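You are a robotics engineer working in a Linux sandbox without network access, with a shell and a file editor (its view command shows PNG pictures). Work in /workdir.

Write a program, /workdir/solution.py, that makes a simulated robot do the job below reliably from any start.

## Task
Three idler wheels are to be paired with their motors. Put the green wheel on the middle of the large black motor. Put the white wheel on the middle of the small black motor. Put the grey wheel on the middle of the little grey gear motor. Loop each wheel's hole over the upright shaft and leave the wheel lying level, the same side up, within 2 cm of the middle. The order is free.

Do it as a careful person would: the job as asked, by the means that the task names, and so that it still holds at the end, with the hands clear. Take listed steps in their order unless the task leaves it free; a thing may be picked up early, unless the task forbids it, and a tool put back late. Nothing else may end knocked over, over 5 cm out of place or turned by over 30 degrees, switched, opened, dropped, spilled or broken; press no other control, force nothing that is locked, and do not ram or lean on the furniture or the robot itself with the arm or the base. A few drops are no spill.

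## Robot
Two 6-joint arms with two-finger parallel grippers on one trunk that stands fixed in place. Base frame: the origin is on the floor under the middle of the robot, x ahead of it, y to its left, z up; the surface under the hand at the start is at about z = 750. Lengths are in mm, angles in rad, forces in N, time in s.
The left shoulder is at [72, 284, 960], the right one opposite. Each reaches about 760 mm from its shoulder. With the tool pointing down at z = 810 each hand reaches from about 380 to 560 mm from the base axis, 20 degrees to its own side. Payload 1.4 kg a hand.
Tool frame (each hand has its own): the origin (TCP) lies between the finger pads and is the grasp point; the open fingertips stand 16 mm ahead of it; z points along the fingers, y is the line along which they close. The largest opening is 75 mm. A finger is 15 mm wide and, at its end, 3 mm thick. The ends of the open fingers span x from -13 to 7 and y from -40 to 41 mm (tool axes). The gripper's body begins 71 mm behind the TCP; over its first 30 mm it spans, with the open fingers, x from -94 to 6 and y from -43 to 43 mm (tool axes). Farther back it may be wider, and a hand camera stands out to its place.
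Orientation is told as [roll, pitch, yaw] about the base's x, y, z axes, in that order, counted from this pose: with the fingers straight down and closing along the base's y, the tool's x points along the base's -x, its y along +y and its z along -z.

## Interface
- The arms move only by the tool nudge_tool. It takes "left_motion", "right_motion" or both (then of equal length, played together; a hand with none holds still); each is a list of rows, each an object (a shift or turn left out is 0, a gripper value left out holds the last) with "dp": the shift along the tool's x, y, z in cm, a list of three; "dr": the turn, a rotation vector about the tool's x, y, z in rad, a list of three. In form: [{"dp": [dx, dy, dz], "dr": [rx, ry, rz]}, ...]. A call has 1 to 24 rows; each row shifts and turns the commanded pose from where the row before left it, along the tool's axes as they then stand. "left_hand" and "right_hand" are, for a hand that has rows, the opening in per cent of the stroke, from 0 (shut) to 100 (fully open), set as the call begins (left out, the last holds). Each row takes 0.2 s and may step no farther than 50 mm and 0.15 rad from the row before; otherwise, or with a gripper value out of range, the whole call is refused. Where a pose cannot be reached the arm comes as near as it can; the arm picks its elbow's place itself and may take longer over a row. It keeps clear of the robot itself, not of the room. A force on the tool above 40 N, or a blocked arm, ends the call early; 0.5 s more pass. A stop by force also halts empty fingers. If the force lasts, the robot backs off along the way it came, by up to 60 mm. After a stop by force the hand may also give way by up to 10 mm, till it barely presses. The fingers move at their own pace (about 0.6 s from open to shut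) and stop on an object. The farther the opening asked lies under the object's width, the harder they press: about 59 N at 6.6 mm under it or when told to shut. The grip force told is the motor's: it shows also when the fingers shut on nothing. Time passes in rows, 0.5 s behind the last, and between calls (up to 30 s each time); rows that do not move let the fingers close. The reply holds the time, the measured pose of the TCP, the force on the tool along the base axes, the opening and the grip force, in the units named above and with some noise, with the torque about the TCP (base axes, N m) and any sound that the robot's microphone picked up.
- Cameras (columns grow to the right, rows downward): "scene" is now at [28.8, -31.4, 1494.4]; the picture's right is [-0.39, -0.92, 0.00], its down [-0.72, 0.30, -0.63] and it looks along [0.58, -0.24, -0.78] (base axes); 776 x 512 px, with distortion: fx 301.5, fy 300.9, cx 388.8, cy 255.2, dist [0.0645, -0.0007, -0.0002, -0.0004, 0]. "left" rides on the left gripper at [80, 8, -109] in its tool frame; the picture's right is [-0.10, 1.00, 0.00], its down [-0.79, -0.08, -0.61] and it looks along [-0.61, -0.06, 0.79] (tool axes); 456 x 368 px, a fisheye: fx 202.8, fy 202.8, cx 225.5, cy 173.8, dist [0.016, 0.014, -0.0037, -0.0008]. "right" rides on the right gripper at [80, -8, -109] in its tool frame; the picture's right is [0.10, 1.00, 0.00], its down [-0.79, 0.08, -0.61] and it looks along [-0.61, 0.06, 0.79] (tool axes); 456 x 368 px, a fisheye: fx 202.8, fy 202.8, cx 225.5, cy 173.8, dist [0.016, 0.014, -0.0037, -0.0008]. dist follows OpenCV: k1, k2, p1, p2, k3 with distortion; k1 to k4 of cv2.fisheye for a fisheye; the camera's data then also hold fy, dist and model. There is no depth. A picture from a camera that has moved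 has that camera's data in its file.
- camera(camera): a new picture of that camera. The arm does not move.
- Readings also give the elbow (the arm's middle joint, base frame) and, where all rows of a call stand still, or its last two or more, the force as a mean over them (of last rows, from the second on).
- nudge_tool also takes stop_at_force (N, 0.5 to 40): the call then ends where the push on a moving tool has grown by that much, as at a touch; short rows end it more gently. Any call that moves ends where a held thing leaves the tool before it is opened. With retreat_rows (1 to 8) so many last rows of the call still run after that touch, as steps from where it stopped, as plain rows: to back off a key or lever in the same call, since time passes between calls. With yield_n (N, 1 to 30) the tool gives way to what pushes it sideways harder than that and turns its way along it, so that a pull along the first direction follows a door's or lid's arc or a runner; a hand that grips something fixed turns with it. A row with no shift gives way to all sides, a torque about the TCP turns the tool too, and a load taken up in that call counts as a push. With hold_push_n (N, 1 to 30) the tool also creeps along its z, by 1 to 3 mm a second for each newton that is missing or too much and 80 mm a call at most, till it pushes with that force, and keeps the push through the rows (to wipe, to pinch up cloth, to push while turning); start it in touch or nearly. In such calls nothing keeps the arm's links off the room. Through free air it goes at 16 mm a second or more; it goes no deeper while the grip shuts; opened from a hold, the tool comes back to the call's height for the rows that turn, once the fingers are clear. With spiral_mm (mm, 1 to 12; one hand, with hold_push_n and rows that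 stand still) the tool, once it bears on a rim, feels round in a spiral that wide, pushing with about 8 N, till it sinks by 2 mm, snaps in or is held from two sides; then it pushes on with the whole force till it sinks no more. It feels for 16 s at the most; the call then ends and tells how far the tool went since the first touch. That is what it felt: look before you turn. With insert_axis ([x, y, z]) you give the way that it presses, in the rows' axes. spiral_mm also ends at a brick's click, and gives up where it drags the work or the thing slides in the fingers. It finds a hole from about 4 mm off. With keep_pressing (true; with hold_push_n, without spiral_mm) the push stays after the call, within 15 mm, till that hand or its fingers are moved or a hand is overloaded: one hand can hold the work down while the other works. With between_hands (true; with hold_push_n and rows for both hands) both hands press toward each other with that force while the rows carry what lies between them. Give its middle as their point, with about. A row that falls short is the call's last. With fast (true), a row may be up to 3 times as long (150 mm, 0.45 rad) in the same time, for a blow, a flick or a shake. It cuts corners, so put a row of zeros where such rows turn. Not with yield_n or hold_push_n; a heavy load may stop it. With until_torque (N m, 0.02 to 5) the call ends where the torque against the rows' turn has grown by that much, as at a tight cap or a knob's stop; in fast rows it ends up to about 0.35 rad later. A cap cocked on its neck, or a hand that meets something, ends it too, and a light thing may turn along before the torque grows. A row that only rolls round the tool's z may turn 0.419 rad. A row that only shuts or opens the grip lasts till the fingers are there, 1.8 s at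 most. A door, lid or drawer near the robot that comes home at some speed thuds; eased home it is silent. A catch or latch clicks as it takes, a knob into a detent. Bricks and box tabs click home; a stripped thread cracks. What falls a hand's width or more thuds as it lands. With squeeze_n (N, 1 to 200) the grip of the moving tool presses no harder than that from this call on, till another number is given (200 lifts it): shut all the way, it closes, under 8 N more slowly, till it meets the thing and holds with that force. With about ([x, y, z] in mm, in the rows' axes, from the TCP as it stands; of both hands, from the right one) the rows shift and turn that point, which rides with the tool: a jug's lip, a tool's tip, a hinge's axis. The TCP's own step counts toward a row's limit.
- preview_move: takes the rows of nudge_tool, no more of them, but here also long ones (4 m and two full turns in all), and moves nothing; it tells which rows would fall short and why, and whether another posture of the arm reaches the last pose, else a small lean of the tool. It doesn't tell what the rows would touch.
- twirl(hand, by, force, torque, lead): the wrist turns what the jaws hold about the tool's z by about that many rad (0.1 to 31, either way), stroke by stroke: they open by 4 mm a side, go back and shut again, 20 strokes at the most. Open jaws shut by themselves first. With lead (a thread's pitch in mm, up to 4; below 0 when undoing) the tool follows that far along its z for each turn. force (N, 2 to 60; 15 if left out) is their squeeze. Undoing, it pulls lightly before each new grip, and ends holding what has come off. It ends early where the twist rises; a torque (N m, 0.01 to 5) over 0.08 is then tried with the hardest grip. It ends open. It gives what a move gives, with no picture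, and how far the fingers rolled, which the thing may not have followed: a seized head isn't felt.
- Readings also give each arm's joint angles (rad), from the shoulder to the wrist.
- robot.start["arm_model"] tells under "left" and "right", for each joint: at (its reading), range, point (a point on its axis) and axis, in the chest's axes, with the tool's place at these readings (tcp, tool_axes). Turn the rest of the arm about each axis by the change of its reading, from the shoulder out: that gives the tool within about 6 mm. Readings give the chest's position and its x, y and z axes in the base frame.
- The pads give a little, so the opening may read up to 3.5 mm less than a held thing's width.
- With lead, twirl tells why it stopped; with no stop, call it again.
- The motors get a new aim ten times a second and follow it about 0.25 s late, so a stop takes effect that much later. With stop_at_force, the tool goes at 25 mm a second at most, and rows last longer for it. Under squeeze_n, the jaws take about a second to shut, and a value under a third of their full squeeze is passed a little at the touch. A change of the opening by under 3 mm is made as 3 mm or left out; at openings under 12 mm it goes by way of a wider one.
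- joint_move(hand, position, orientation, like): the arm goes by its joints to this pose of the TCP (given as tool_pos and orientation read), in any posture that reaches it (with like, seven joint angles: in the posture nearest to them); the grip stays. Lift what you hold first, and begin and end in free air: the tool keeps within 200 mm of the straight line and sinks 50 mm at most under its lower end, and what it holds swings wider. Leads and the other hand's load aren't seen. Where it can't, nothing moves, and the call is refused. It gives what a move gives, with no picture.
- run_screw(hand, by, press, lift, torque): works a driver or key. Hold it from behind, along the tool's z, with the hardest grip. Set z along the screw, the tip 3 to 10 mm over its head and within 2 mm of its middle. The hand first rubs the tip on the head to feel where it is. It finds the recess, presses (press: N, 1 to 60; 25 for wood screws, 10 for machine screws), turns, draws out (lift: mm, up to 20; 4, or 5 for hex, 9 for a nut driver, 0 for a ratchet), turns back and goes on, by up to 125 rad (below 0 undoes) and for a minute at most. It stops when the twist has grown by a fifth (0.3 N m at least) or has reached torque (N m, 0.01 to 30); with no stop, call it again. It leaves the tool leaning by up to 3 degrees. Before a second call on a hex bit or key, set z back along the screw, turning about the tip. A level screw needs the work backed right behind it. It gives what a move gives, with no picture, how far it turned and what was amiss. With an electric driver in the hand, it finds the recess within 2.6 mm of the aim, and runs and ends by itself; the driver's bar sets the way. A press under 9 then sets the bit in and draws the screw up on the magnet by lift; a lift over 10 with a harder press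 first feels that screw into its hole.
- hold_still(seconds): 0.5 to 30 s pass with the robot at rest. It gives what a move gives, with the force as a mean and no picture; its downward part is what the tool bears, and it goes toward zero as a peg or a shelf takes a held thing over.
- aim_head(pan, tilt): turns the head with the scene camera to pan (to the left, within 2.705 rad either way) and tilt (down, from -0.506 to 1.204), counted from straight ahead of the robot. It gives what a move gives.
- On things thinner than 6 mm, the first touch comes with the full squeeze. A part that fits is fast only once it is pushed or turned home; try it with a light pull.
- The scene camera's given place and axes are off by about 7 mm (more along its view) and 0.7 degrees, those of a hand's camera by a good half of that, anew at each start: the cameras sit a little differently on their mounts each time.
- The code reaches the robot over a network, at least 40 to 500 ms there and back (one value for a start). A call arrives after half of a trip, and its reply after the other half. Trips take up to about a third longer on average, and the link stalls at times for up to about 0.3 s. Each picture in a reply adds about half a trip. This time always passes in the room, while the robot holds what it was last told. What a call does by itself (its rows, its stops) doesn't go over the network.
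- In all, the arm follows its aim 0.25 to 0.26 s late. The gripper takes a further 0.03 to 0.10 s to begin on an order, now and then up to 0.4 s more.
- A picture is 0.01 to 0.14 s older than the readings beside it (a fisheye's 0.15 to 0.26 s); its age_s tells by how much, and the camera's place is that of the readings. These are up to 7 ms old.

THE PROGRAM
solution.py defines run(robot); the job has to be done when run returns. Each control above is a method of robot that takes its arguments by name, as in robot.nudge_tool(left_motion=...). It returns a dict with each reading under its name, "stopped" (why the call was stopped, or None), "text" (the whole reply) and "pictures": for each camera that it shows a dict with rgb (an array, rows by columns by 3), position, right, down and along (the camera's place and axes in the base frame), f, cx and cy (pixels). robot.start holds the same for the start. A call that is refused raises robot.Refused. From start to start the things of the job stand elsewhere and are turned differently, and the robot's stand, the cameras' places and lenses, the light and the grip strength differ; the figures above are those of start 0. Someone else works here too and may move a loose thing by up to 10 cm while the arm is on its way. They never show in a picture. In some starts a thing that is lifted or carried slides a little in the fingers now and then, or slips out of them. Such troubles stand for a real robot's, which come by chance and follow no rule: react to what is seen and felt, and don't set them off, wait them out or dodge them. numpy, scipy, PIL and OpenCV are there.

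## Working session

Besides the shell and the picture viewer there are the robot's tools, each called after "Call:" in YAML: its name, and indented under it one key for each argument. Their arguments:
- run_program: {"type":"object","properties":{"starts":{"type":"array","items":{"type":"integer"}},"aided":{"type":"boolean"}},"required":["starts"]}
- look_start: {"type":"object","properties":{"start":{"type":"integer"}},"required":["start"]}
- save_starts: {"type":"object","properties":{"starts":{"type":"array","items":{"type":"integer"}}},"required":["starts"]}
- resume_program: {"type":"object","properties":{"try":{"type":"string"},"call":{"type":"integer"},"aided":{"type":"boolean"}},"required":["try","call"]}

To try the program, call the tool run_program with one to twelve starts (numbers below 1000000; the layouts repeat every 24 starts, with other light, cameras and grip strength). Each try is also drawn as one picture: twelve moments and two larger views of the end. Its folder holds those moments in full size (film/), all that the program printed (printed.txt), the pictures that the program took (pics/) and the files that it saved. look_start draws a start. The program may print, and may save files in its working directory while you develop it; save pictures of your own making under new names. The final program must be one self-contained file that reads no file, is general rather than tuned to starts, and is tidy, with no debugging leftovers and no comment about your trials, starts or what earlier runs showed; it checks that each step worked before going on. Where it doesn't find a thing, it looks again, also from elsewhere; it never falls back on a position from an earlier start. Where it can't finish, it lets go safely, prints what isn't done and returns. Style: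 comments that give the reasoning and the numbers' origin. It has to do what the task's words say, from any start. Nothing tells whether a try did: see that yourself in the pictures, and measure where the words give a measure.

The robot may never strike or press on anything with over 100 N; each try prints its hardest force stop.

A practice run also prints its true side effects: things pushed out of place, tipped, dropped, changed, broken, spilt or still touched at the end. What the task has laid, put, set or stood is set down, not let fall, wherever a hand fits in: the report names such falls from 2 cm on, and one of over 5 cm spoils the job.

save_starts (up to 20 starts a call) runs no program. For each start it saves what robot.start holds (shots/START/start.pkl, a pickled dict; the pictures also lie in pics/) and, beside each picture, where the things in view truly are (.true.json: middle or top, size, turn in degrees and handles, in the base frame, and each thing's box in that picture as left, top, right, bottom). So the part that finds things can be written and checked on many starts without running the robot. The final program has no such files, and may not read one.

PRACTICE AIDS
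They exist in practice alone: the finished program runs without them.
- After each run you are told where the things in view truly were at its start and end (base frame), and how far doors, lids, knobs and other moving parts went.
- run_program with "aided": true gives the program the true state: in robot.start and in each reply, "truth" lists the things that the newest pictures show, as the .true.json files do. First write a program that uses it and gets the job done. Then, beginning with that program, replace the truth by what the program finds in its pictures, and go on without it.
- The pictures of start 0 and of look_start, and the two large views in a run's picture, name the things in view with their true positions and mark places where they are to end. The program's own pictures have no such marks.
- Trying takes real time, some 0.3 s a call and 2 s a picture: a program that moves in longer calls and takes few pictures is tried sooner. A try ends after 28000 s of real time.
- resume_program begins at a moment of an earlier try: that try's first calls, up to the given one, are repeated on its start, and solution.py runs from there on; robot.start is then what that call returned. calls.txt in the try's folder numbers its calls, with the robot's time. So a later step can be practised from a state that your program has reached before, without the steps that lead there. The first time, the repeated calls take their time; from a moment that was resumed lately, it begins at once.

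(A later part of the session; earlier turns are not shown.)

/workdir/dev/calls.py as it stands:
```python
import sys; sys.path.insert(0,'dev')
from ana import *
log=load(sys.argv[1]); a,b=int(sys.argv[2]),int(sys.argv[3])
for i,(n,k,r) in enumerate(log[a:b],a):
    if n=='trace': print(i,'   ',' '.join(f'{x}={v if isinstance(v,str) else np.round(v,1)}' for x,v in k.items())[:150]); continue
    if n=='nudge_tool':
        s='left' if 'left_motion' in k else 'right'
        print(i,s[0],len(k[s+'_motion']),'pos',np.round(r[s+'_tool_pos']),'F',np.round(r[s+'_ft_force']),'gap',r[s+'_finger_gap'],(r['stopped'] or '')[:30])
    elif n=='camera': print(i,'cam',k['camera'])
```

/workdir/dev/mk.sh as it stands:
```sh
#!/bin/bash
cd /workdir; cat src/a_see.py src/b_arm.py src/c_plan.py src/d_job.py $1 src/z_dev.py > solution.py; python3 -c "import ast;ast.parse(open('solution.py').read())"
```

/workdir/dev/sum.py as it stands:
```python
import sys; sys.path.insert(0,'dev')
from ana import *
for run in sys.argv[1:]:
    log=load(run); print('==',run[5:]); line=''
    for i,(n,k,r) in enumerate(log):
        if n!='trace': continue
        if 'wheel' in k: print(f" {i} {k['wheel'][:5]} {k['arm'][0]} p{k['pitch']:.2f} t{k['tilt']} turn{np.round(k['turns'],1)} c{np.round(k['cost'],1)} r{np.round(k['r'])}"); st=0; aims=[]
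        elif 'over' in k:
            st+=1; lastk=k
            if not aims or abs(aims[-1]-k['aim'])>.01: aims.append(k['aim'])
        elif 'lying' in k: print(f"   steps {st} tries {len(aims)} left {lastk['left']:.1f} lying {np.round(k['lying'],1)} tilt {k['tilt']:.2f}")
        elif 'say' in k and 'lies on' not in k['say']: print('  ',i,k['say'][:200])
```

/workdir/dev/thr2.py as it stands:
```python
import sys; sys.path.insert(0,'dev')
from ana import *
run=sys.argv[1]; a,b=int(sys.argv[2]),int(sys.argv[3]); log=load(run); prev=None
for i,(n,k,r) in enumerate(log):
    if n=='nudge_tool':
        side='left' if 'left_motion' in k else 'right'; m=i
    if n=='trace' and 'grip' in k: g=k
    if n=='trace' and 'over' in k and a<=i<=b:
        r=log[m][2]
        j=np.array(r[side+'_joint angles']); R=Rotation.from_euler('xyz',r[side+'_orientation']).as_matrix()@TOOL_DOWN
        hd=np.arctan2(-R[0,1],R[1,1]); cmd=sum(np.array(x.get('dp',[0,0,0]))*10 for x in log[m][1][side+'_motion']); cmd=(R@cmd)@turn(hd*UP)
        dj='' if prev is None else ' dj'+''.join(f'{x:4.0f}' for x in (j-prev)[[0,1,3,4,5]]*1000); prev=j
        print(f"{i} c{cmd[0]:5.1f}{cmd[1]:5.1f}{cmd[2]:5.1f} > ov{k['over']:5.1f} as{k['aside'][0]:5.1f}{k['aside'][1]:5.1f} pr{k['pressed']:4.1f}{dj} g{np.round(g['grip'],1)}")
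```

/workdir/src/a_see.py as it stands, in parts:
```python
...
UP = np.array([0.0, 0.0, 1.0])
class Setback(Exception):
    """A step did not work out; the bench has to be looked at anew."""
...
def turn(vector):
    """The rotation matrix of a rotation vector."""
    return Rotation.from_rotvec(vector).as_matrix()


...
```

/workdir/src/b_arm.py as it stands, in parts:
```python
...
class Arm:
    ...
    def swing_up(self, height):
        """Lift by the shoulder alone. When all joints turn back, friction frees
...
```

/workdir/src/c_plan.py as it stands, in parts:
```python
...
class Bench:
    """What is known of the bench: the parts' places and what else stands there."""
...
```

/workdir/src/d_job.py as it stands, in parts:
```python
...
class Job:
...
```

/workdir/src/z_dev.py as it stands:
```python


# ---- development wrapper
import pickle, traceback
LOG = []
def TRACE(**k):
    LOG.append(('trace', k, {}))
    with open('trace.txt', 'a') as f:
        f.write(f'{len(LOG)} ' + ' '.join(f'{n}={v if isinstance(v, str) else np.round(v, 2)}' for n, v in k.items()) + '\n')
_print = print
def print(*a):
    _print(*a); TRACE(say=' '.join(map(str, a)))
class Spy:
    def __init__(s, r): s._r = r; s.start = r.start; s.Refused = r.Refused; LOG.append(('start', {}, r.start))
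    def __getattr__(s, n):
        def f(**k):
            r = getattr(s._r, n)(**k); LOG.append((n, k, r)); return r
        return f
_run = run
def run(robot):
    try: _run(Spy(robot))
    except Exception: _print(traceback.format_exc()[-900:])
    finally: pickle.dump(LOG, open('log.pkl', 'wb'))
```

Call:
run_program:
  starts: [107,108,114]
  aided: true

```text
start 107: the program ran to its end; ended at 292 s after 244 calls; force stops 0; side effects: none; picture: runs/017_start107/film.png
truly, at the start (base frame, mm): green idler wheel middle [609.0, -34.0, 756.0], turned -102.0 degrees; large stepper motor middle [399.0, -129.0, 775.0], turned 53.0 degrees; white idler wheel middle [385.0, 292.0, 756.0], turned 32.0 degrees; small stepper motor marked x middle [691.0, -3.0, 770.0], turned -26.0 degrees; grey idler wheel middle [581.0, 367.0, 756.0], turned -26.0 degrees; small gear motor middle [603.0, 180.0, 763.0], turned -29.0 degrees; tight bore of the white idler wheel middle [385.0, 292.0, 758.0], slid to 0.0 (shut 0.0, open 5.0); black cable clip middle [384.0, 82.0, 755.0], turned 63.0 degrees; brown prototype board middle [400.0, 23.0, 752.0], turned 59.0 degrees; boom signal wire middle [585.0, -433.0, 980.0]; boom upper link middle [562.0, -539.0, 987.0], turned to -0.0 degrees (shut 0.0, open 20.0); gear motor shaft middle [604.0, 182.0, 783.0], turned to 0.0 degrees (shut 0.0, open 360.0); boom forearm middle [567.0, -508.0, 1056.0], turned to 0.0 degrees (shut 0.0, open 25.0); boom servo wire middle [597.0, -438.0, 966.0]; boom video cable middle [631.0, -444.0, 980.0]; boom turntable middle [607.0, -449.0, 852.0], turned to -0.0 degrees (shut 0.0, open 20.0)
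truly, at the end (base frame, mm): green idler wheel middle [394.0, -132.0, 807.0], turned -157.0 degrees; large stepper motor middle [399.0, -129.0, 775.0], turned 53.0 degrees; white idler wheel middle [691.0, -1.0, 796.0], turned -40.0 degrees; small stepper motor marked x middle [691.0, -3.0, 770.0], turned -26.0 degrees; grey idler wheel middle [604.0, 180.0, 779.0], turned -46.0 degrees; small gear motor middle [603.0, 179.0, 763.0], turned -29.0 degrees; boom upper link middle [562.0, -539.0, 987.0], turned to -0.0 degrees (shut 0.0, open 20.0); boom forearm middle [567.0, -508.0, 1056.0], turned to 0.0 degrees (shut 0.0, open 25.0); boom signal wire middle [585.0, -433.0, 980.0]; water bottle middle [360.0, -800.0, 854.0], turned 90.0 degrees; boom servo wire middle [597.0, -438.0, 966.0]; boom turntable middle [607.0, -449.0, 852.0], turned to -0.0 degrees (shut 0.0, open 20.0); tight bore of the green idler wheel middle [394.0, -132.0, 809.0], slid to 0.0 (shut 0.0, open 5.0); large stepper motor shaft middle [396.0, -133.0, 809.0], turned to 0.0 degrees (shut 0.0, open 360.0); boom video cable middle [631.0, -444.0, 980.0]; black base cable middle [598.0, -535.0, 781.0]
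truly, parts that move: tight bore of the white idler wheel slides from 0 (shut) to 5 (open) mm: 0 at the start, 0 to 0 on the way, 0 at the end; boom upper link turns from 0 (shut) to 20 (open) degrees: -0 at the start, -0 to -0 on the way, -0 at the end; gear motor shaft turns from 0 (shut) to 360 (open) degrees: 0 at the start, 0 to 0 on the way, 0 at the end; boom forearm turns from 0 (shut) to 25 (open) degrees: 0 at the start, 0 to 0 on the way, 0 at the end; boom turntable turns from 0 (shut) to 20 (open) degrees: -0 at the start, -0 to -0 on the way, -0 at the end; large stepper motor shaft turns from 0 (shut) to 360 (open) degrees: 0 at the start, 0 to 0 on the way, 0 at the end; camera head turns from 0 (shut) to 40 (open) degrees: 0 at the start, 0 to 0 on the way, 0 at the end; lens focus ring turns from 0 (shut) to 120 (open) degrees: 0 at the start, 0 to 0 on the way, 0 at the end
Setback: injected drop.
Setback: injected drop.
The white wheel lies on the small motor.
The grey wheel lies on the gear motor.
The green wheel lies on the large motor.

start 108: the program ran to its end; ended at 303 s after 252 calls; force stops 0; side effects: none; picture: runs/017_start108/film.png
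truly, at the start (base frame, mm): green idler wheel middle [524.0, -244.0, 756.0], turned -161.0 degrees; large stepper motor middle [399.0, -362.0, 775.0], turned -17.0 degrees; white idler wheel middle [368.0, 49.0, 756.0], turned 36.0 degrees; small stepper motor marked x middle [740.0, -133.0, 770.0], turned -64.0 degrees; grey idler wheel middle [472.0, 81.0, 756.0], turned 142.0 degrees; small gear motor middle [589.0, -29.0, 763.0], turned 99.0 degrees; large stepper motor shaft middle [395.0, -361.0, 809.0], turned to 0.0 degrees (shut 0.0, open 360.0); yellow motor strap middle [398.0, -262.0, 752.0], turned 63.0 degrees; brown prototype board middle [400.0, -186.0, 752.0], turned 59.0 degrees; black cable clip middle [384.0, -128.0, 755.0], turned 63.0 degrees; boom signal wire middle [585.0, -333.0, 980.0]; boom servo wire middle [597.0, -338.0, 966.0]; boom upper link middle [562.0, -439.0, 987.0], turned to -0.0 degrees (shut 0.0, open 20.0); boom forearm middle [567.0, -408.0, 1056.0], turned to 0.0 degrees (shut 0.0, open 25.0); boom turntable middle [607.0, -349.0, 852.0], turned to -0.0 degrees (shut 0.0, open 20.0); boom video cable middle [631.0, -344.0, 980.0]
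truly, at the end (base frame, mm): green idler wheel middle [394.0, -361.0, 807.0], turned -164.0 degrees; large stepper motor middle [399.0, -362.0, 775.0], turned -17.0 degrees; white idler wheel middle [737.0, -129.0, 796.0], turned -11.0 degrees; small stepper motor marked x middle [740.0, -133.0, 770.0], turned -64.0 degrees; grey idler wheel middle [588.0, -29.0, 779.0], turned 154.0 degrees; small gear motor middle [589.0, -29.0, 763.0], turned 99.0 degrees; bottle cap middle [360.0, -700.0, 966.0], turned 90.0 degrees; large stepper motor shaft middle [395.0, -361.0, 809.0], turned to -0.0 degrees (shut 0.0, open 360.0); water bottle middle [360.0, -700.0, 854.0], turned 90.0 degrees; boom upper link middle [562.0, -439.0, 987.0], turned to -0.0 degrees (shut 0.0, open 20.0); yellow motor strap middle [398.0, -262.0, 752.0], turned 63.0 degrees; boom forearm middle [567.0, -408.0, 1056.0], turned to 0.0 degrees (shut 0.0, open 25.0); boom signal wire middle [585.0, -333.0, 980.0]; brown prototype board middle [400.0, -186.0, 752.0], turned 59.0 degrees; boom servo wire middle [597.0, -338.0, 966.0]
truly, parts that move: large stepper motor shaft turns from 0 (shut) to 360 (open) degrees: 0 at the start, 0 to 0 on the way, -0 at the end; boom upper link turns from 0 (shut) to 20 (open) degrees: -0 at the start, -0 to -0 on the way, -0 at the end; boom forearm turns from 0 (shut) to 25 (open) degrees: 0 at the start, 0 to 0 on the way, 0 at the end; boom turntable turns from 0 (shut) to 20 (open) degrees: -0 at the start, -0 to -0 on the way, -0 at the end; tight bore of the green idler wheel slides from 0 (shut) to 5 (open) mm: 0 at the start, 0 to 0 on the way, 0 at the end; gear motor shaft turns from 0 (shut) to 360 (open) degrees: 0 at the start, 0 to 0 on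 the way, -0 at the end; tight bore of the grey idler wheel slides from 0 (shut) to 5 (open) mm: 0 at the start, 0 to 0 on the way, 0 at the end; lens focus ring turns from 0 (shut) to 120 (open) degrees: 0 at the start, 0 to 0 on the way, 0 at the end
The green wheel lies on the large motor.
Setback: injected drop.
Setback: injected drop.
The grey wheel lies on the gear motor.
The white wheel lies on the small motor.

start 114: the program ran to its end; ended at 322 s after 240 calls; force stops 0; side effects: none; picture: runs/017_start114/film.png
truly, at the start (base frame, mm): green idler wheel middle [611.0, -6.0, 756.0], turned -125.0 degrees; large stepper motor middle [416.0, -147.0, 775.0], turned -72.0 degrees; white idler wheel middle [378.0, 145.0, 756.0], turned 74.0 degrees; small stepper motor marked x middle [722.0, 68.0, 770.0], turned 2.0 degrees; grey idler wheel middle [355.0, 279.0, 756.0], turned 176.0 degrees; small gear motor middle [709.0, 177.0, 763.0], turned -86.0 degrees; large stepper motor shaft middle [415.0, -143.0, 809.0], turned to 0.0 degrees (shut 0.0, open 360.0); tight bore of the grey idler wheel middle [355.0, 279.0, 758.0], slid to 0.0 (shut 0.0, open 5.0); yellow motor strap middle [398.0, -62.0, 752.0], turned 63.0 degrees; tight bore of the white idler wheel middle [378.0, 145.0, 758.0], slid to 0.0 (shut 0.0, open 5.0); brown prototype board middle [400.0, 14.0, 752.0], turned 59.0 degrees; black cable clip middle [384.0, 72.0, 755.0], turned 63.0 degrees; boom signal wire middle [585.0, -383.0, 980.0]; boom servo wire middle [597.0, -388.0, 966.0]; press lever middle [666.0, 480.0, 1031.0], turned to -0.0 degrees (shut 0.0, open 125.0); boom turntable middle [607.0, -399.0, 852.0], turned to -0.0 degrees (shut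 0.0, open 20.0)
truly, at the end (base frame, mm): green idler wheel middle [413.0, -143.0, 807.0], turned 164.0 degrees; large stepper motor middle [416.0, -147.0, 775.0], turned -72.0 degrees; white idler wheel middle [719.0, 69.0, 796.0], turned 95.0 degrees; small stepper motor marked x middle [723.0, 68.0, 770.0], turned 2.0 degrees; grey idler wheel middle [713.0, 178.0, 779.0], turned 169.0 degrees; small gear motor middle [710.0, 178.0, 763.0], turned -85.0 degrees; bottle cap middle [360.0, -750.0, 966.0], turned 90.0 degrees; water bottle middle [360.0, -750.0, 854.0], turned 90.0 degrees; boom upper link middle [562.0, -489.0, 987.0], turned to -0.0 degrees (shut 0.0, open 20.0); boom forearm middle [567.0, -458.0, 1056.0], turned to 0.0 degrees (shut 0.0, open 25.0); boom signal wire middle [585.0, -383.0, 980.0]; boom servo wire middle [597.0, -388.0, 966.0]; tight bore of the green idler wheel middle [413.0, -143.0, 809.0], slid to 0.0 (shut 0.0, open 5.0); large stepper motor shaft middle [415.0, -143.0, 809.0], turned to 0.0 degrees (shut 0.0, open 360.0); boom turntable middle [607.0, -399.0, 852.0], turned to -0.0 degrees (shut 0.0, open 20.0); boom video cable middle [631.0, -394.0, 980.0]
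truly, parts that move: large stepper motor shaft turns from 0 (shut) to 360 (open) degrees: 0 at the start, 0 to 0 on the way, 0 at the end; tight bore of the grey idler wheel slides from 0 (shut) to 5 (open) mm: 0 at the start, 0 to 0 on the way, 0 at the end; tight bore of the white idler wheel slides from 0 (shut) to 5 (open) mm: 0 at the start, 0 to 0 on the way, 0 at the end; press lever turns from 0 (shut) to 125 (open) degrees: -0 at the start, -0 to -0 on the way, -0 at the end; boom turntable turns from 0 (shut) to 20 (open) degrees: -0 at the start, -0 to -0 on the way, -0 at the end; boom upper link turns from 0 (shut) to 20 (open) degrees: -0 at the start, -0 to -0 on the way, -0 at the end; boom forearm turns from 0 (shut) to 25 (open) degrees: 0 at the start, 0 to 0 on the way, 0 at the end; lens focus ring turns from 0 (shut) to 120 (open) degrees: 0 at the start, 0 to 0 on the way, 0 at the end
Setback: injected drop.
Setback: injected drop.
The green wheel lies on the large motor.
The grey wheel lies on the gear motor.
The white wheel lies on the small motor.
```

```bash
cd /workdir && python3 dev/sum.py runs/017* | grep -v "^ [0-9]"; grep -h spare runs/017*/trace.txt; cat > dev/inject2.py <<'E'


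# ---- dev only: force the rarely used paths
STATE = {'plans': 0, 'lower': 0, 'blind': True}
_plans = Bench.plans
def plans(self, arms, wheel):
    STATE['plans'] += 1
    p = _plans(self, arms, wheel)
    return [x for x in p if x[3] is None] if STATE['plans'] <= 3 else p
Bench.plans = plans
_lower = Job.lower
def lower(self, motor, stance, pose, aim):
    STATE['lower'] += 1
    if STATE['lower'] == 2:
        _lower(self, motor, stance, pose, aim + 9 * turn(stance.heading * UP)[:, 1] * (motor.play > 2) + 4 * turn(stance.heading * UP)[:, 1] * (motor.play < 2))
        stance.arm.swing_up(45)
        raise Setback('injected miss')
    return _lower(self, motor, stance, pose, aim)
Job.lower = lower
_spot = Job.spot
def spot(self, picture, parts):
    if STATE['blind'] and not picture.fisheye:
        parts = [p for p in parts if p.name != 'gear motor']
    r = _spot(self, picture, parts)
    if any(p.name == 'gear motor' for p in r) and STATE['blind']:
        STATE['blind'] = False; print('hand found gear motor', [np.round(v.t) for v in r.values()])
    return r
Job.spot = spot
E
dev/mk.sh dev/inject2.py
```

```text
== 017_start107
   34 Setback: injected drop.
   72 Setback: injected drop.
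   steps 8 tries 1 left 6.3 lying [ 3.7 -5.9  1.4] tilt 0.00
   steps 15 tries 1 left 0.8 lying [0.1 1.1 1.9] tilt 0.01
   steps 10 tries 1 left 6.2 lying [-0.9  0.1  5.7] tilt 0.08
== 017_start108
   steps 11 tries 1 left -0.2 lying [-0.5  0.6  0.6] tilt 0.01
   127 Setback: injected drop.
   167 Setback: injected drop.
   steps 15 tries 1 left 0.7 lying [-0.8  1.1  2. ] tilt 0.01
   steps 9 tries 1 left 5.2 lying [0.9 3.5 1.7] tilt 0.01
== 017_start114
   38 Setback: injected drop.
   77 Setback: injected drop.
   steps 8 tries 1 left -1.2 lying [ 1.4 -0.4 -1.7] tilt 0.02
   steps 12 tries 1 left 2.4 lying [ 2.3 -0.5  2.4] tilt 0.03
   steps 8 tries 1 left 5.5 lying [-0.6 -4.4  2.1] tilt 0.01
109 spare=[-1.   14.26 34.08]
190 spare=[121.65 139.61 156.27]
300 spare=[129.7  146.96 168.82]
38 spare=[283.51 304.51 325.33 350.76]
209 spare=[43.29 61.96 79.56 99.64]
317 spare=[31.33]
120 spare=[216.37 234.5  252.37 274.13]
199 spare=[43.13 58.73]
295 spare=[13.53 31.94]
```

Call:
run_program:
  starts: [115,99,96]
  aided: true

```text
start 115: the program ran to its end; ended at 385 s after 317 calls; force stops 0; side effects: none; picture: runs/018_start115/film.png
truly, at the start (base frame, mm): green idler wheel middle [552.0, 133.0, 756.0], turned 38.0 degrees; large stepper motor middle [356.0, -34.0, 775.0], turned -166.0 degrees; white idler wheel middle [345.0, 258.0, 756.0], turned 73.0 degrees; small stepper motor marked x middle [531.0, 258.0, 770.0], turned 113.0 degrees; grey idler wheel middle [432.0, 361.0, 756.0], turned -69.0 degrees; small gear motor middle [622.0, 271.0, 763.0], turned 4.0 degrees; large stepper motor shaft middle [360.0, -33.0, 809.0], turned to 0.0 degrees (shut 0.0, open 360.0); yellow motor strap middle [348.0, 44.0, 752.0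], turned 63.0 degrees; brown prototype board middle [350.0, 120.0, 752.0], turned 59.0 degrees; tight bore of the white idler wheel middle [345.0, 258.0, 758.0], slid to 0.0 (shut 0.0, open 5.0); black cable clip middle [334.0, 179.0, 755.0], turned 63.0 degrees; gear motor shaft middle [622.0, 273.0, 783.0], turned to 0.0 degrees (shut 0.0, open 360.0); press lever middle [616.0, 530.0, 1031.0], turned to -0.0 degrees (shut 0.0, open 125.0); boom signal wire middle [535.0, -333.0, 980.0]; boom servo wire middle [547.0, -338.0, 966.0]
truly, at the end (base frame, mm): green idler wheel middle [358.0, -34.0, 807.0], turned -32.0 degrees; large stepper motor middle [356.0, -34.0, 775.0], turned -166.0 degrees; white idler wheel middle [530.0, 254.0, 796.0], turned 70.0 degrees; small stepper motor marked x middle [531.0, 258.0, 770.0], turned 113.0 degrees; grey idler wheel middle [622.0, 271.0, 779.0], turned -39.0 degrees; small gear motor middle [622.0, 270.0, 763.0], turned 4.0 degrees; water bottle middle [310.0, -700.0, 854.0], turned 90.0 degrees; boom upper link middle [512.0, -439.0, 987.0], turned to -0.0 degrees (shut 0.0, open 20.0); boom forearm middle [517.0, -408.0, 1056.0], turned to 0.0 degrees (shut 0.0, open 25.0); boom signal wire middle [535.0, -333.0, 980.0]; boom servo wire middle [547.0, -338.0, 966.0]; black cable clip middle [334.0, 179.0, 755.0], turned 63.0 degrees; boom turntable middle [557.0, -349.0, 852.0], turned to -0.0 degrees (shut 0.0, open 20.0); red link wire middle [567.0, -492.0, 822.0]; boom video cable middle [581.0, -344.0, 980.0]; black base cable middle [548.0, -435.0, 781.0]
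truly, parts that move: large stepper motor shaft turns from 0 (shut) to 360 (open) degrees: 0 at the start, 0 to 0 on the way, -0 at the end; tight bore of the white idler wheel slides from 0 (shut) to 5 (open) mm: 0 at the start, 0 to 0 on the way, 0 at the end; gear motor shaft turns from 0 (shut) to 360 (open) degrees: 0 at the start, 0 to 0 on the way, -0 at the end; press lever turns from 0 (shut) to 125 (open) degrees: -0 at the start, -0 to -0 on the way, -0 at the end; boom upper link turns from 0 (shut) to 20 (open) degrees: -0 at the start, -0 to -0 on the way, -0 at the end; boom forearm turns from 0 (shut) to 25 (open) degrees: 0 at the start, 0 to 0 on the way, 0 at the end; boom turntable turns from 0 (shut) to 20 (open) degrees: -0 at the start, -0 to -0 on the way, -0 at the end; tight bore of the grey idler wheel slides from 0 (shut) to 5 (open) mm: 0 at the start, 0 to 0 on the way, 0 at the end
hand found gear motor [array([613., 266., 754.])]
Setback: the left arm was stopped: stopped in row 5 (left hand): the held thing left the tool; the commanded pose is now the measured one.
The white wheel lies on the small motor.
Setback: injected miss.
The green wheel lies on the large motor.
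The grey wheel lies on the gear motor.

start 99: the program ran to its end; ended at 347 s after 294 calls; force stops 0; side effects: none; picture: runs/018_start99/film.png
truly, at the start (base frame, mm): green idler wheel middle [617.0, 306.0, 756.0], turned 21.0 degrees; large stepper motor middle [567.0, 135.0, 775.0], turned 23.0 degrees; white idler wheel middle [402.0, 416.0, 756.0], turned 23.0 degrees; small stepper motor marked x middle [539.0, 400.0, 770.0], turned -30.0 degrees; grey idler wheel middle [242.0, 369.0, 756.0], turned 5.0 degrees; small gear motor middle [489.0, 535.0, 763.0], turned -81.0 degrees; tight bore of the grey idler wheel middle [242.0, 369.0, 758.0], slid to 0.0 (shut 0.0, open 5.0); black cable clip middle [386.0, 228.0, 755.0], turned 108.0 degrees; brown prototype board middle [438.0, 198.0, 752.0], turned 104.0 degrees; yellow motor strap middle [491.0, 143.0, 752.0], turned 108.0 degrees; gear motor shaft middle [490.0, 535.0, 783.0], turned to 0.0 degrees (shut 0.0, open 360.0); boom signal wire middle [684.0, 213.0, 980.0]; boom servo wire middle [697.0, 218.0, 966.0]; lens focus ring middle [706.0, 385.0, 1041.0], turned to 0.0 degrees (shut 0.0, open 120.0); camera head middle [712.0, 339.0, 1034.0], turned to 0.0 degrees (shut 0.0, open 40.0); boom video cable middle [725.0, 238.0, 980.0]
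truly, at the end (base frame, mm): green idler wheel middle [563.0, 133.0, 807.0], turned 30.0 degrees; large stepper motor middle [567.0, 135.0, 775.0], turned 23.0 degrees; white idler wheel middle [535.0, 401.0, 796.0], turned 55.0 degrees; small stepper motor marked x middle [539.0, 400.0, 770.0], turned -30.0 degrees; grey idler wheel middle [499.0, 541.0, 779.0], turned -47.0 degrees; small gear motor middle [497.0, 540.0, 763.0], turned -78.0 degrees; gear motor shaft middle [499.0, 540.0, 783.0], turned to 0.0 degrees (shut 0.0, open 360.0); tight bore of the grey idler wheel middle [499.0, 541.0, 782.0], slid to 0.0 (shut 0.0, open 5.0); black cable clip middle [386.0, 228.0, 755.0], turned 108.0 degrees; shaft of the small stepper motor marked x middle [535.0, 402.0, 800.0], turned to -0.0 degrees (shut 0.0, open 360.0); tight bore of the white idler wheel middle [535.0, 401.0, 798.0], slid to 0.0 (shut 0.0, open 5.0); brown prototype board middle [438.0, 198.0, 752.0], turned 104.0 degrees
truly, parts that move: tight bore of the grey idler wheel slides from 0 (shut) to 5 (open) mm: 0 at the start, 0 to 0 on the way, 0 at the end; gear motor shaft turns from 0 (shut) to 360 (open) degrees: 0 at the start, 0 to 0 on the way, 0 at the end; lens focus ring turns from 0 (shut) to 120 (open) degrees: 0 at the start, 0 to 0 on the way, 0 at the end; camera head turns from 0 (shut) to 40 (open) degrees: 0 at the start, 0 to 0 on the way, 0 at the end; press ram slides from 0 (shut) to 34 (open) mm: 0 at the start, 0 to 0 on the way, 0 at the end; press lever turns from 0 (shut) to 125 (open) degrees: -0 at the start, -0 to -0 on the way, -0 at the end; tight bore of the white idler wheel slides from 0 (shut) to 5 (open) mm: 0 at the start, 0 to 0 on the way, 0 at the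 end; shaft of the small stepper motor marked x turns from 0 (shut) to 360 (open) degrees: -0 at the start, -0 to -0 on the way, -0 at the end
hand found gear motor [array([488., 537., 756.])]
The white wheel lies on the small motor.
Setback: injected miss.
The green wheel lies on the large motor.
The grey wheel lies on the gear motor.

start 96: the program ran to its end; ended at 351 s after 274 calls; force stops 0; side effects: none; picture: runs/018_start96/film.png
truly, at the start (base frame, mm): green idler wheel middle [578.0, -292.0, 756.0], turned 134.0 degrees; large stepper motor middle [343.0, -439.0, 775.0], turned -86.0 degrees; white idler wheel middle [455.0, -235.0, 756.0], turned -161.0 degrees; small stepper motor marked x middle [655.0, -190.0, 770.0], turned -94.0 degrees; grey idler wheel middle [456.0, -127.0, 756.0], turned 88.0 degrees; small gear motor middle [618.0, 26.0, 763.0], turned 99.0 degrees; boom signal wire middle [535.0, -383.0, 980.0]; brown prototype board middle [350.0, -267.0, 752.0], turned 59.0 degrees; large stepper motor shaft middle [343.0, -435.0, 809.0], turned to 0.0 degrees (shut 0.0, open 360.0); black cable clip middle [334.0, -209.0, 755.0], turned 63.0 degrees; boom servo wire middle [547.0, -388.0, 966.0]; yellow motor strap middle [348.0, -343.0, 752.0], turned 63.0 degrees; boom forearm middle [517.0, -458.0, 1056.0], turned to 0.0 degrees (shut 0.0, open 25.0); boom upper link middle [512.0, -489.0, 987.0], turned to -0.0 degrees (shut 0.0, open 20.0); boom video cable middle [581.0, -394.0, 980.0]; boom turntable middle [557.0, -399.0, 852.0], turned to -0.0 degrees (shut 0.0, open 20.0)
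truly, at the end (base frame, mm): green idler wheel middle [343.0, -434.0, 807.0], turned 180.0 degrees; large stepper motor middle [343.0, -439.0, 775.0], turned -86.0 degrees; white idler wheel middle [655.0, -185.0, 796.0], turned 171.0 degrees; small stepper motor marked x middle [655.0, -190.0, 770.0], turned -94.0 degrees; grey idler wheel middle [617.0, 25.0, 779.0], turned 124.0 degrees; small gear motor middle [618.0, 26.0, 763.0], turned 98.0 degrees; large stepper motor shaft middle [343.0, -435.0, 809.0], turned to 0.0 degrees (shut 0.0, open 360.0); yellow motor strap middle [348.0, -343.0, 752.0], turned 63.0 degrees; boom upper link middle [512.0, -489.0, 987.0], turned to -0.0 degrees (shut 0.0, open 20.0); boom forearm middle [517.0, -458.0, 1056.0], turned to 0.0 degrees (shut 0.0, open 25.0); water bottle middle [310.0, -750.0, 854.0], turned 90.0 degrees; brown prototype board middle [350.0, -267.0, 752.0], turned 59.0 degrees; boom signal wire middle [535.0, -383.0, 980.0]; boom servo wire middle [547.0, -388.0, 966.0]; black cable clip middle [334.0, -209.0, 755.0], turned 63.0 degrees; boom turntable middle [557.0, -399.0, 852.0], turned to -0.0 degrees (shut 0.0, open 20.0)
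truly, parts that move: large stepper motor shaft turns from 0 (shut) to 360 (open) degrees: 0 at the start, 0 to 0 on the way, 0 at the end; boom forearm turns from 0 (shut) to 25 (open) degrees: 0 at the start, 0 to 0 on the way, 0 at the end; boom upper link turns from 0 (shut) to 20 (open) degrees: -0 at the start, -0 to -0 on the way, -0 at the end; boom turntable turns from 0 (shut) to 20 (open) degrees: -0 at the start, -0 to -0 on the way, -0 at the end; press lever turns from 0 (shut) to 125 (open) degrees: -0 at the start, -0 to -0 on the way, -0 at the end; press ram slides from 0 (shut) to 34 (open) mm: 0 at the start, 0 to 0 on the way, 0 at the end; tight bore of the grey idler wheel slides from 0 (shut) to 5 (open) mm: 0 at the start, 0 to 0 on the way, 0 at the end; tight bore of the white idler wheel slides from 0 (shut) to 5 (open) mm: 0 at the start, 0 to 0 on the way, 0 at the end
hand found gear motor [array([644.,  60., 758.])]
The gear motor has been moved.
Setback: the bench has changed on the way to the grey wheel.
The grey wheel lies on the gear motor.
Setback: injected miss.
The white wheel lies on the small motor.
The green wheel lies on the large motor.
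```

```bash
cd /workdir && python3 dev/sum.py runs/018*; python3 dev/calls.py runs/018_start115 30 75; python3 dev/thr2.py runs/017_start107 290 400
```

```text
== 018_start115
   27 hand found gear motor [array([613., 266., 754.])]
 30 white l p0.00 t-1 turn[0. 0.] c[0. 0.] r[292. 292.]
   52 Setback: the left arm was stopped: stopped in row 5 (left hand): the held thing left the tool; the commanded pose is now the measured one.
 63 white l p0.56 t0.0 turn[0. 0.] c[0.1 0. ] r[285. 481.]
   steps 9 tries 1 left -1.3 lying [ 0.  -0.4  0.1] tilt 0.01
 147 green l p0.56 t0.0 turn[ 0.  -0.2] c[0.  0.1] r[528. 455.]
   213 Setback: injected miss.
 233 green r p0.56 t0.0 turn[0.2 0.2] c[0.1 0.1] r[507. 404.]
   steps 8 tries 1 left 0.1 lying [-1.3 -1.3  0.5] tilt 0.01
 314 grey  l p0.72 t0.0 turn[0.  0.8] c[0.  2.9] r[381. 571.]
   steps 28 tries 2 left 0.2 lying [-0.7 -2.7  1.6] tilt 0.02
== 018_start96
   21 hand found gear motor [array([644.,  60., 758.])]
 24 grey  r p0.08 t-1 turn[0. 0.] c[0. 0.] r[441. 441.]
   29 The gear motor has been moved.
   30 Setback: the bench has changed on the way to the grey wheel.
 41 grey  l p0.80 t0.0 turn[-0.2  0. ] c[0.6 1.1] r[581. 626.]
   steps 13 tries 1 left 0.9 lying [2.4 0.9 1.9] tilt 0.02
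 142 white r p0.80 t0.16 turn[0. 0.] c[0.4 4.1] r[409. 616.]
   228 Setback: injected miss.
 249 white r p0.80 t0.16 turn[ 0.2 -0.5] c[0.6 6.7] r[494. 616.]
   steps 8 tries 1 left 3.1 lying [ 2.9 -1.5  1. ] tilt 0.01
 330 green r p0.80 t0.0 turn[-1.2  0. ] c[8.3 0.3] r[525. 315.]
   steps 8 tries 1 left 0.6 lying [ 2.9 -1.   0.4] tilt 0.01
== 018_start99
   21 hand found gear motor [array([488., 537., 756.])]
 24 white l p0.00 t-1 turn[0. 0.] c[0. 0.] r[353. 353.]
 64 white l p0.56 t0.0 turn[-0.8  0. ] c[1.1 0. ] r[242. 473.]
   steps 9 tries 1 left 0.3 lying [ 0.1 -2.9  0.6] tilt 0.01
 148 green l p0.80 t0.0 turn[-0.2  0. ] c[1.  0.3] r[541. 512.]
   214 Setback: injected miss.
 235 green r p0.80 t0.08 turn[0.2 0.2] c[0.6 1.5] r[583. 662.]
   steps 8 tries 1 left 3.8 lying [0.6 2.4 1.4] tilt 0.01
 318 grey  l p0.48 t0.0 turn[1. 0.] c[2.1 0.1] r[186. 479.]
   steps 16 tries 1 left 3.5 lying [-0.3  0.2  5.3] tilt 0.02
30     wheel=white wheel arm=left pitch=0.0 turns=[0. 0.] tilt=-1 cost=[0. 0.] r=[291.8 291.8]
31 l 11 pos [347. 258. 894.] F [-4.  0. -1.] gap 75.0 
32 l 2 pos [352. 258. 879.] F [-1.  0.  1.] gap 75.0 
33 cam left
34 cam scene
35 l 4 pos [345. 258. 810.] F [-1.  0.  1.] gap 75.0 
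36 cam left
37     pick=[-1.5  1.7 45. ]
38 l 4 pos [342. 257. 783.] F [-4.  1.  1.] gap 75.0 
39 cam left
40     pick=[-1.9  0.7 17.2]
41 l 3 pos [348. 256. 774.] F [-0.  0.  2.] gap 75.0 
42 cam left
43     pick=[3.9 1.1 7.8]
44 l 3 pos [344. 255. 767.] F [1. 0. 1.] gap 75.0 
45 cam left
46     pick=[ 0.8 -0.7  0.5]
47 l 6 pos [344. 255. 766.] F [0. 1. 2.] gap 54.8 
48 cam left
49     grip=[-0.3 -0.1 18.2] up=[  -0.4    1.6 -100. ] gap=54.8
51 l 5 pos [340. 256. 818.] F [-0.  1. -2.] gap 13.5 stopped in row 5 (left hand): 
52     say=Setback: the left arm was stopped: stopped in row 5 (left hand): the held thing left the tool; the commanded pose is now the measured one.
53 l 3 pos [336. 257. 842.] F [-0.  0. -1.] gap 0.0 
54 l 6 pos [336. 256. 842.] F [ 0.  2. -2.] gap 75.0 
55 l 4 pos [337. 256. 873.] F [-0.  1. -2.] gap 75.0 
56 l 5 pos [337. 257. 929.] F [ 0.  1. -2.] gap 75.0 
57 l 11 pos [198. 472. 982.] F [3. 1. 1.] gap 75.0 
60 cam scene
63     wheel=white wheel arm=left pitch=0.6 turns=[0. 0.] tilt=0.0 cost=[0.1 0. ] r=[285.3 481.5]
64 l 15 pos [340. 259. 892.] F [3. 0. 0.] gap 75.0 
65 l 2 pos [338. 260. 881.] F [1. 1. 2.] gap 75.0 
66 cam left
67 cam scene
68 l 4 pos [338. 258. 821.] F [-0.  2.  2.] gap 75.0 
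69 cam left
70     pick=[ 0.7  0.9 48.7]
71 l 4 pos [337. 258. 793.] F [ 0. -0.  2.] gap 75.0 
72 cam left
73     pick=[ 1.   0.2 20.5]
74 l 3 pos [336. 258. 777.] F [-1. -1.  2.] gap 75.0 
306 c  0.5  2.1-12.6 > ov 33.4 as -2.3 -0.5 pr 0.0 g[-2.6  0.5 16.6]
310 c -1.9 -1.1 -7.0 > ov 24.9 as -0.5  1.1 pr 0.0 dj   0   4  34 -35   1 g[-2.9  0.4 17. ]
314 c -0.6  0.0 -7.1 > ov 24.6 as -0.9  0.1 pr 0.0 dj   1   9  15 -28   0 g[-2.9  0.5 17.1]
318 c -0.9 -0.6 -7.0 > ov 17.5 as  0.3 -0.1 pr 0.0 dj   2   7  16 -23   0 g[-2.7  0.1 16.7]
322 c -0.0 -0.8 -7.0 > ov  9.7 as  1.2  0.1 pr 0.0 dj   0  10  16 -24   0 g[-2.5  0.2 16.7]
326 c  0.4 -0.5 -4.7 > ov  5.1 as  0.6 -0.4 pr 0.0 dj  -2   9   3 -16   0 g[-2.9  0.3 17.2]
330 c  0.3 -1.1 -8.5 > ov  3.5 as  0.7 -0.2 pr 0.0 dj  -1   2   5  -7   2 g[-3.1  0.2 16.5]
334 c  0.3 -0.8 -6.9 > ov  4.1 as  0.8 -0.1 pr 0.0 dj   0   0   2  -2   0 g[-2.8  0.  16.8]
338 c  0.4 -0.8 -7.5 > ov -9.9 as -0.2 -0.5 pr 0.0 dj  -2  22  21 -50   0 g[-2.8  0.4 16.9]
342 c -0.3 -1.1 -7.6 > ov-10.3 as -0.3 -0.5 pr 7.2 dj  -2   2   0  -2  -2 g[-2.7  0.3 16.8]
```

```bash
cd /workdir && cat dev/replay.py dev/rp1.py; python3 dev/sum.py runs/017_start107
```

```text
import os; os.environ['OMP_NUM_THREADS']='1'; os.environ['OPENBLAS_NUM_THREADS']='1'
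import pickle,sys,types,numpy as np,cv2
np.set_printoptions(precision=2,suppress=True,linewidth=200)
class Done(BaseException): pass
class Fake:
    class Refused(Exception): pass
    def __init__(s,log,upto): s.log=log; s.i=0; s.start=log[0][2]; s.upto=upto
    def __getattr__(s,n):
        def f(**k):
            while True:
                s.i+=1
                if s.i>=min(len(s.log),s.upto): raise Done
                if s.log[s.i][0]!='trace': break
            if s.log[s.i][0]!=n: print('DIVERGED',s.i,n,s.log[s.i][0]); raise Done
            return s.log[s.i][2]
        return f
def prepare(run,upto=10**9,src=None):
    log=pickle.load(open(run+'/log.pkl','rb'))
    text=open(src or run+'/solution.py').read().split('# ---- development wrapper')[0]
    M=types.ModuleType('M'); M.TRACE=lambda **k:None; exec(text,M.__dict__)
    return M,Fake(log,upto)
def go(M,rb):
    try: M.run(rb)
    except Done: pass
def draw(M,rb,pic,fits,box=(60,300,110,340),z=3):
    r=rb.log[rb.i][2]; im=np.asarray(r['pictures'][rb.log[rb.i][1]['camera']]['rgb'])[box[0]:box[1],box[2]:box[3]]
    c=cv2.resize((255*(im/255.)**0.7).astype(np.uint8),None,fx=z,fy=z,interpolation=cv2.INTER_CUBIC)
    for part,pose in fits:
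        pts,_=part.outline(pose.inverse()@pic.camera.t,1.5)
        for u,v in (pic.project(pose@pts)-[box[2],box[0]]+.5)*z: cv2.circle(c,(int(u),int(v)),0,(255,0,0),1)
    cv2.putText(c,str(rb.i),(5,20),0,.7,(255,0,0),2); return c
def save(ims,n=2,name='dev/m1.png'):
    ims=list(ims)
    while len(ims)%n: ims.append(ims[0]*0)
    cv2.imwrite(name,np.vstack([np.hstack(ims[i:i+n]) for i in range(0,len(ims),n)])[:,:,::-1])
import sys; sys.path.insert(0,'dev')
from replay import *
run=sys.argv[1]; a,b=int(sys.argv[2]),int(sys.argv[3]); show=list(map(int,sys.argv[4:]))
M,rb=prepare(run,b,os.environ.get("SRC")); ims=[]; fits={}
tr=M.Job.track
def track(s,pic,part,pose,reach,**k):
    seen=pic.follow(part,pose,reach,**k); p=seen.pose
    if rb.i>=a:
        arm=[x for x in s.arms if x.side==rb.log[rb.i][1]['camera']][0]; g=arm.tool.inverse()@p
        print(rb.i,part.name,f'q{seen.quality:.2f}','tool',g.t,'up',g.up,'base',p.t,'yaw',round(np.degrees(np.arctan2(p.R[1,0],p.R[0,0]))),'gap',arm.gap)
        fits.setdefault(rb.i,[]).append((part,p))
        if rb.i in show: fits['im',rb.i]=draw(M,rb,pic,fits[rb.i])
    return tr(s,pic,part,pose,reach,**k)
M.Job.track=track
go(M,rb)
if show: save([fits['im',i] for i in show])
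== 017_start107
 8 green r p0.56 t0.0 turn[0. 0.] c[0. 0.] r[590. 364.]
   34 Setback: injected drop.
 46 white l p0.80 t0.08 turn[0. 0.] c[0.4 1.6] r[310. 671.]
   72 Setback: injected drop.
 81 white r p0.80 t0.08 turn[0.5 0. ] c[1.  1.5] r[596. 669.]
   steps 8 tries 1 left 6.3 lying [ 3.7 -5.9  1.4] tilt 0.00
 160 grey  l p0.80 t0.0 turn[0. 0.] c[5.2 0.3] r[500. 535.]
   steps 15 tries 1 left 0.8 lying [0.1 1.1 1.9] tilt 0.01
 270 green r p0.00 t0.08 turn[ 0.5 -0.5] c[3.1 3.1] r[432. 364.]
   steps 10 tries 1 left 6.2 lying [-0.9  0.1  5.7] tilt 0.08
```

```bash
cd /workdir && python3 dev/rp1.py runs/017_start107 290 350 300 304 324 340 | grep large
```

```text
Traceback (most recent call last):
  File "/workdir/dev/rp1.py", line 15, in <module>
    go(M,rb)
    ~~^^^^^^
  File "/workdir/dev/replay.py", line 23, in go
    try: M.run(rb)
         ~~~~~^^^^
  File "<string>", line 1225, in run
  File "<string>", line 1195, in do_one
  File "<string>", line 899, in survey
  File "<string>", line 642, in park
  File "<string>", line 593, in move
  File "<string>", line 1239, in send
NameError: name 'LOG' is not defined
```

View /workdir/dev/m1.png

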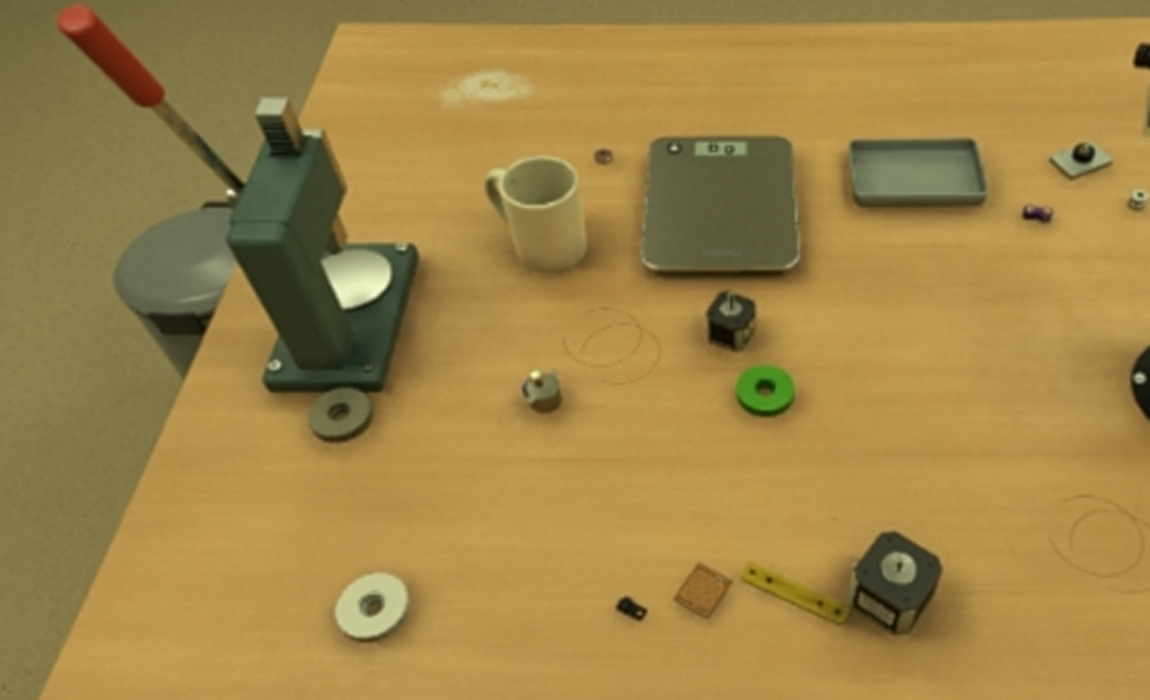

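```bash
cd /workdir && sed -i "s/M.TRACE=lambda \*\*k:None;/M.LOG=[]; M.TRACE=lambda **k:M.LOG.append(('trace',k,{}));/" dev/replay.py && python3 dev/rp1.py runs/017_start107 290 350 300 304 324 340 | grep large
```

```text
301 large motor q0.72 tool [  4.01   4.08 123.41] up [-0.06 -0.01 -1.  ] base [ 396.7  -136.01  750.67] yaw 53 gap 53.6
304 large motor q0.69 tool [  7.57  -0.29 116.06] up [-0.08  0.   -1.  ] base [ 396.71 -136.01  750.29] yaw 53 gap 53.6
308 large motor q0.60 tool [  3.26   1.15 108.13] up [-0.06  0.   -1.  ] base [ 397.51 -135.97  749.92] yaw 53 gap 53.6
312 large motor q0.63 tool [  4.79   0.64 107.84] up [-0.08 -0.   -1.  ] base [ 396.48 -135.2   743.05] yaw 54 gap 53.6
316 large motor q0.66 tool [  2.85   0.17 100.49] up [-0.07 -0.   -1.  ] base [ 397.15 -135.02  743.99] yaw 54 gap 53.6
320 large motor q0.68 tool [ 1.48  0.61 92.74] up [-0.07 -0.   -1.  ] base [ 397.04 -135.07  744.54] yaw 54 gap 53.6
324 large motor q0.65 tool [ 1.24 -0.02 88.66] up [-0.07 -0.   -1.  ] base [ 397.33 -135.31  744.53] yaw 54 gap 53.6
328 large motor q0.64 tool [ 0.86  0.06 86.38] up [-0.07 -0.   -1.  ] base [ 397.68 -135.63  745.06] yaw 54 gap 53.6
332 large motor q0.67 tool [ 1.2   0.04 87.29] up [-0.07 -0.   -1.  ] base [ 397.97 -136.18  743.72] yaw 54 gap 53.6
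336 large motor q0.64 tool [ 1.45 -0.24 73.32] up [-0.07  0.   -1.  ] base [ 397.87 -135.78  744.36] yaw 54 gap 53.6
340 large motor q0.67 tool [ 1.54 -0.51 72.82] up [-0.07  0.01 -1.  ] base [ 397.81 -135.87  744.44] yaw 54 gap 53.6
The green wheel lies on the large motor.Traceback (most recent call last):
  File "/workdir/dev/rp1.py", line 16, in <module>
    if show: save([fits['im',i] for i in show])
                   ~~~~^^^^^^^^
KeyError: ('im', 300)
```

```bash
cd /workdir && python3 dev/rp1.py runs/017_start107 290 350 301 308 312 340 >/dev/null; sed -n 1,3p /dev/null; python3 dev/calls.py runs/017_start107 294 314
```

```text
294 r 11 pos [ 339. -147.  886.] F [3. 2. 0.] gap 53.6 
295 r 3 pos [ 376. -133.  880.] F [-6. -3. -2.] gap 53.6 
296 cam right
297     grip=[-3.2  0.3 17. ] up=[   1.9   -0.7 -100. ] gap=53.6
298 cam scene
299     spare=[129.7 147.  168.8]
300 r 2 pos [ 387. -132.  874.] F [-1. -1.  0.] gap 53.6 
301 cam right
302     grip=[-2.7  0.4 16.8] up=[   0.9   -0.7 -100. ] gap=53.6
303 r 3 pos [ 390. -130.  866.] F [ 1. -1.  1.] gap 53.6 
304 cam right
305     grip=[-2.6  0.5 16.6] up=[   0.5   -1.1 -100. ] gap=53.6
306     aim=1.1 over=33.4 left=50.0 aside=[-2.3 -0.5 -0.1] pressed=0.0
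307 r 3 pos [ 387. -131.  858.] F [ 1. -0.  1.] gap 53.6 
308 cam right
309     grip=[-2.9  0.4 17. ] up=[   1.6   -1.3 -100. ] gap=53.6
310     aim=1.1 over=24.9 left=41.4 aside=[-0.5  1.1 -0.1] pressed=0.0
311 r 3 pos [ 388. -130.  850.] F [ 1. -0.  1.] gap 53.6 
312 cam right
313     grip=[-2.9  0.5 17.1] up=[   1.9   -0.7 -100. ] gap=53.6
```

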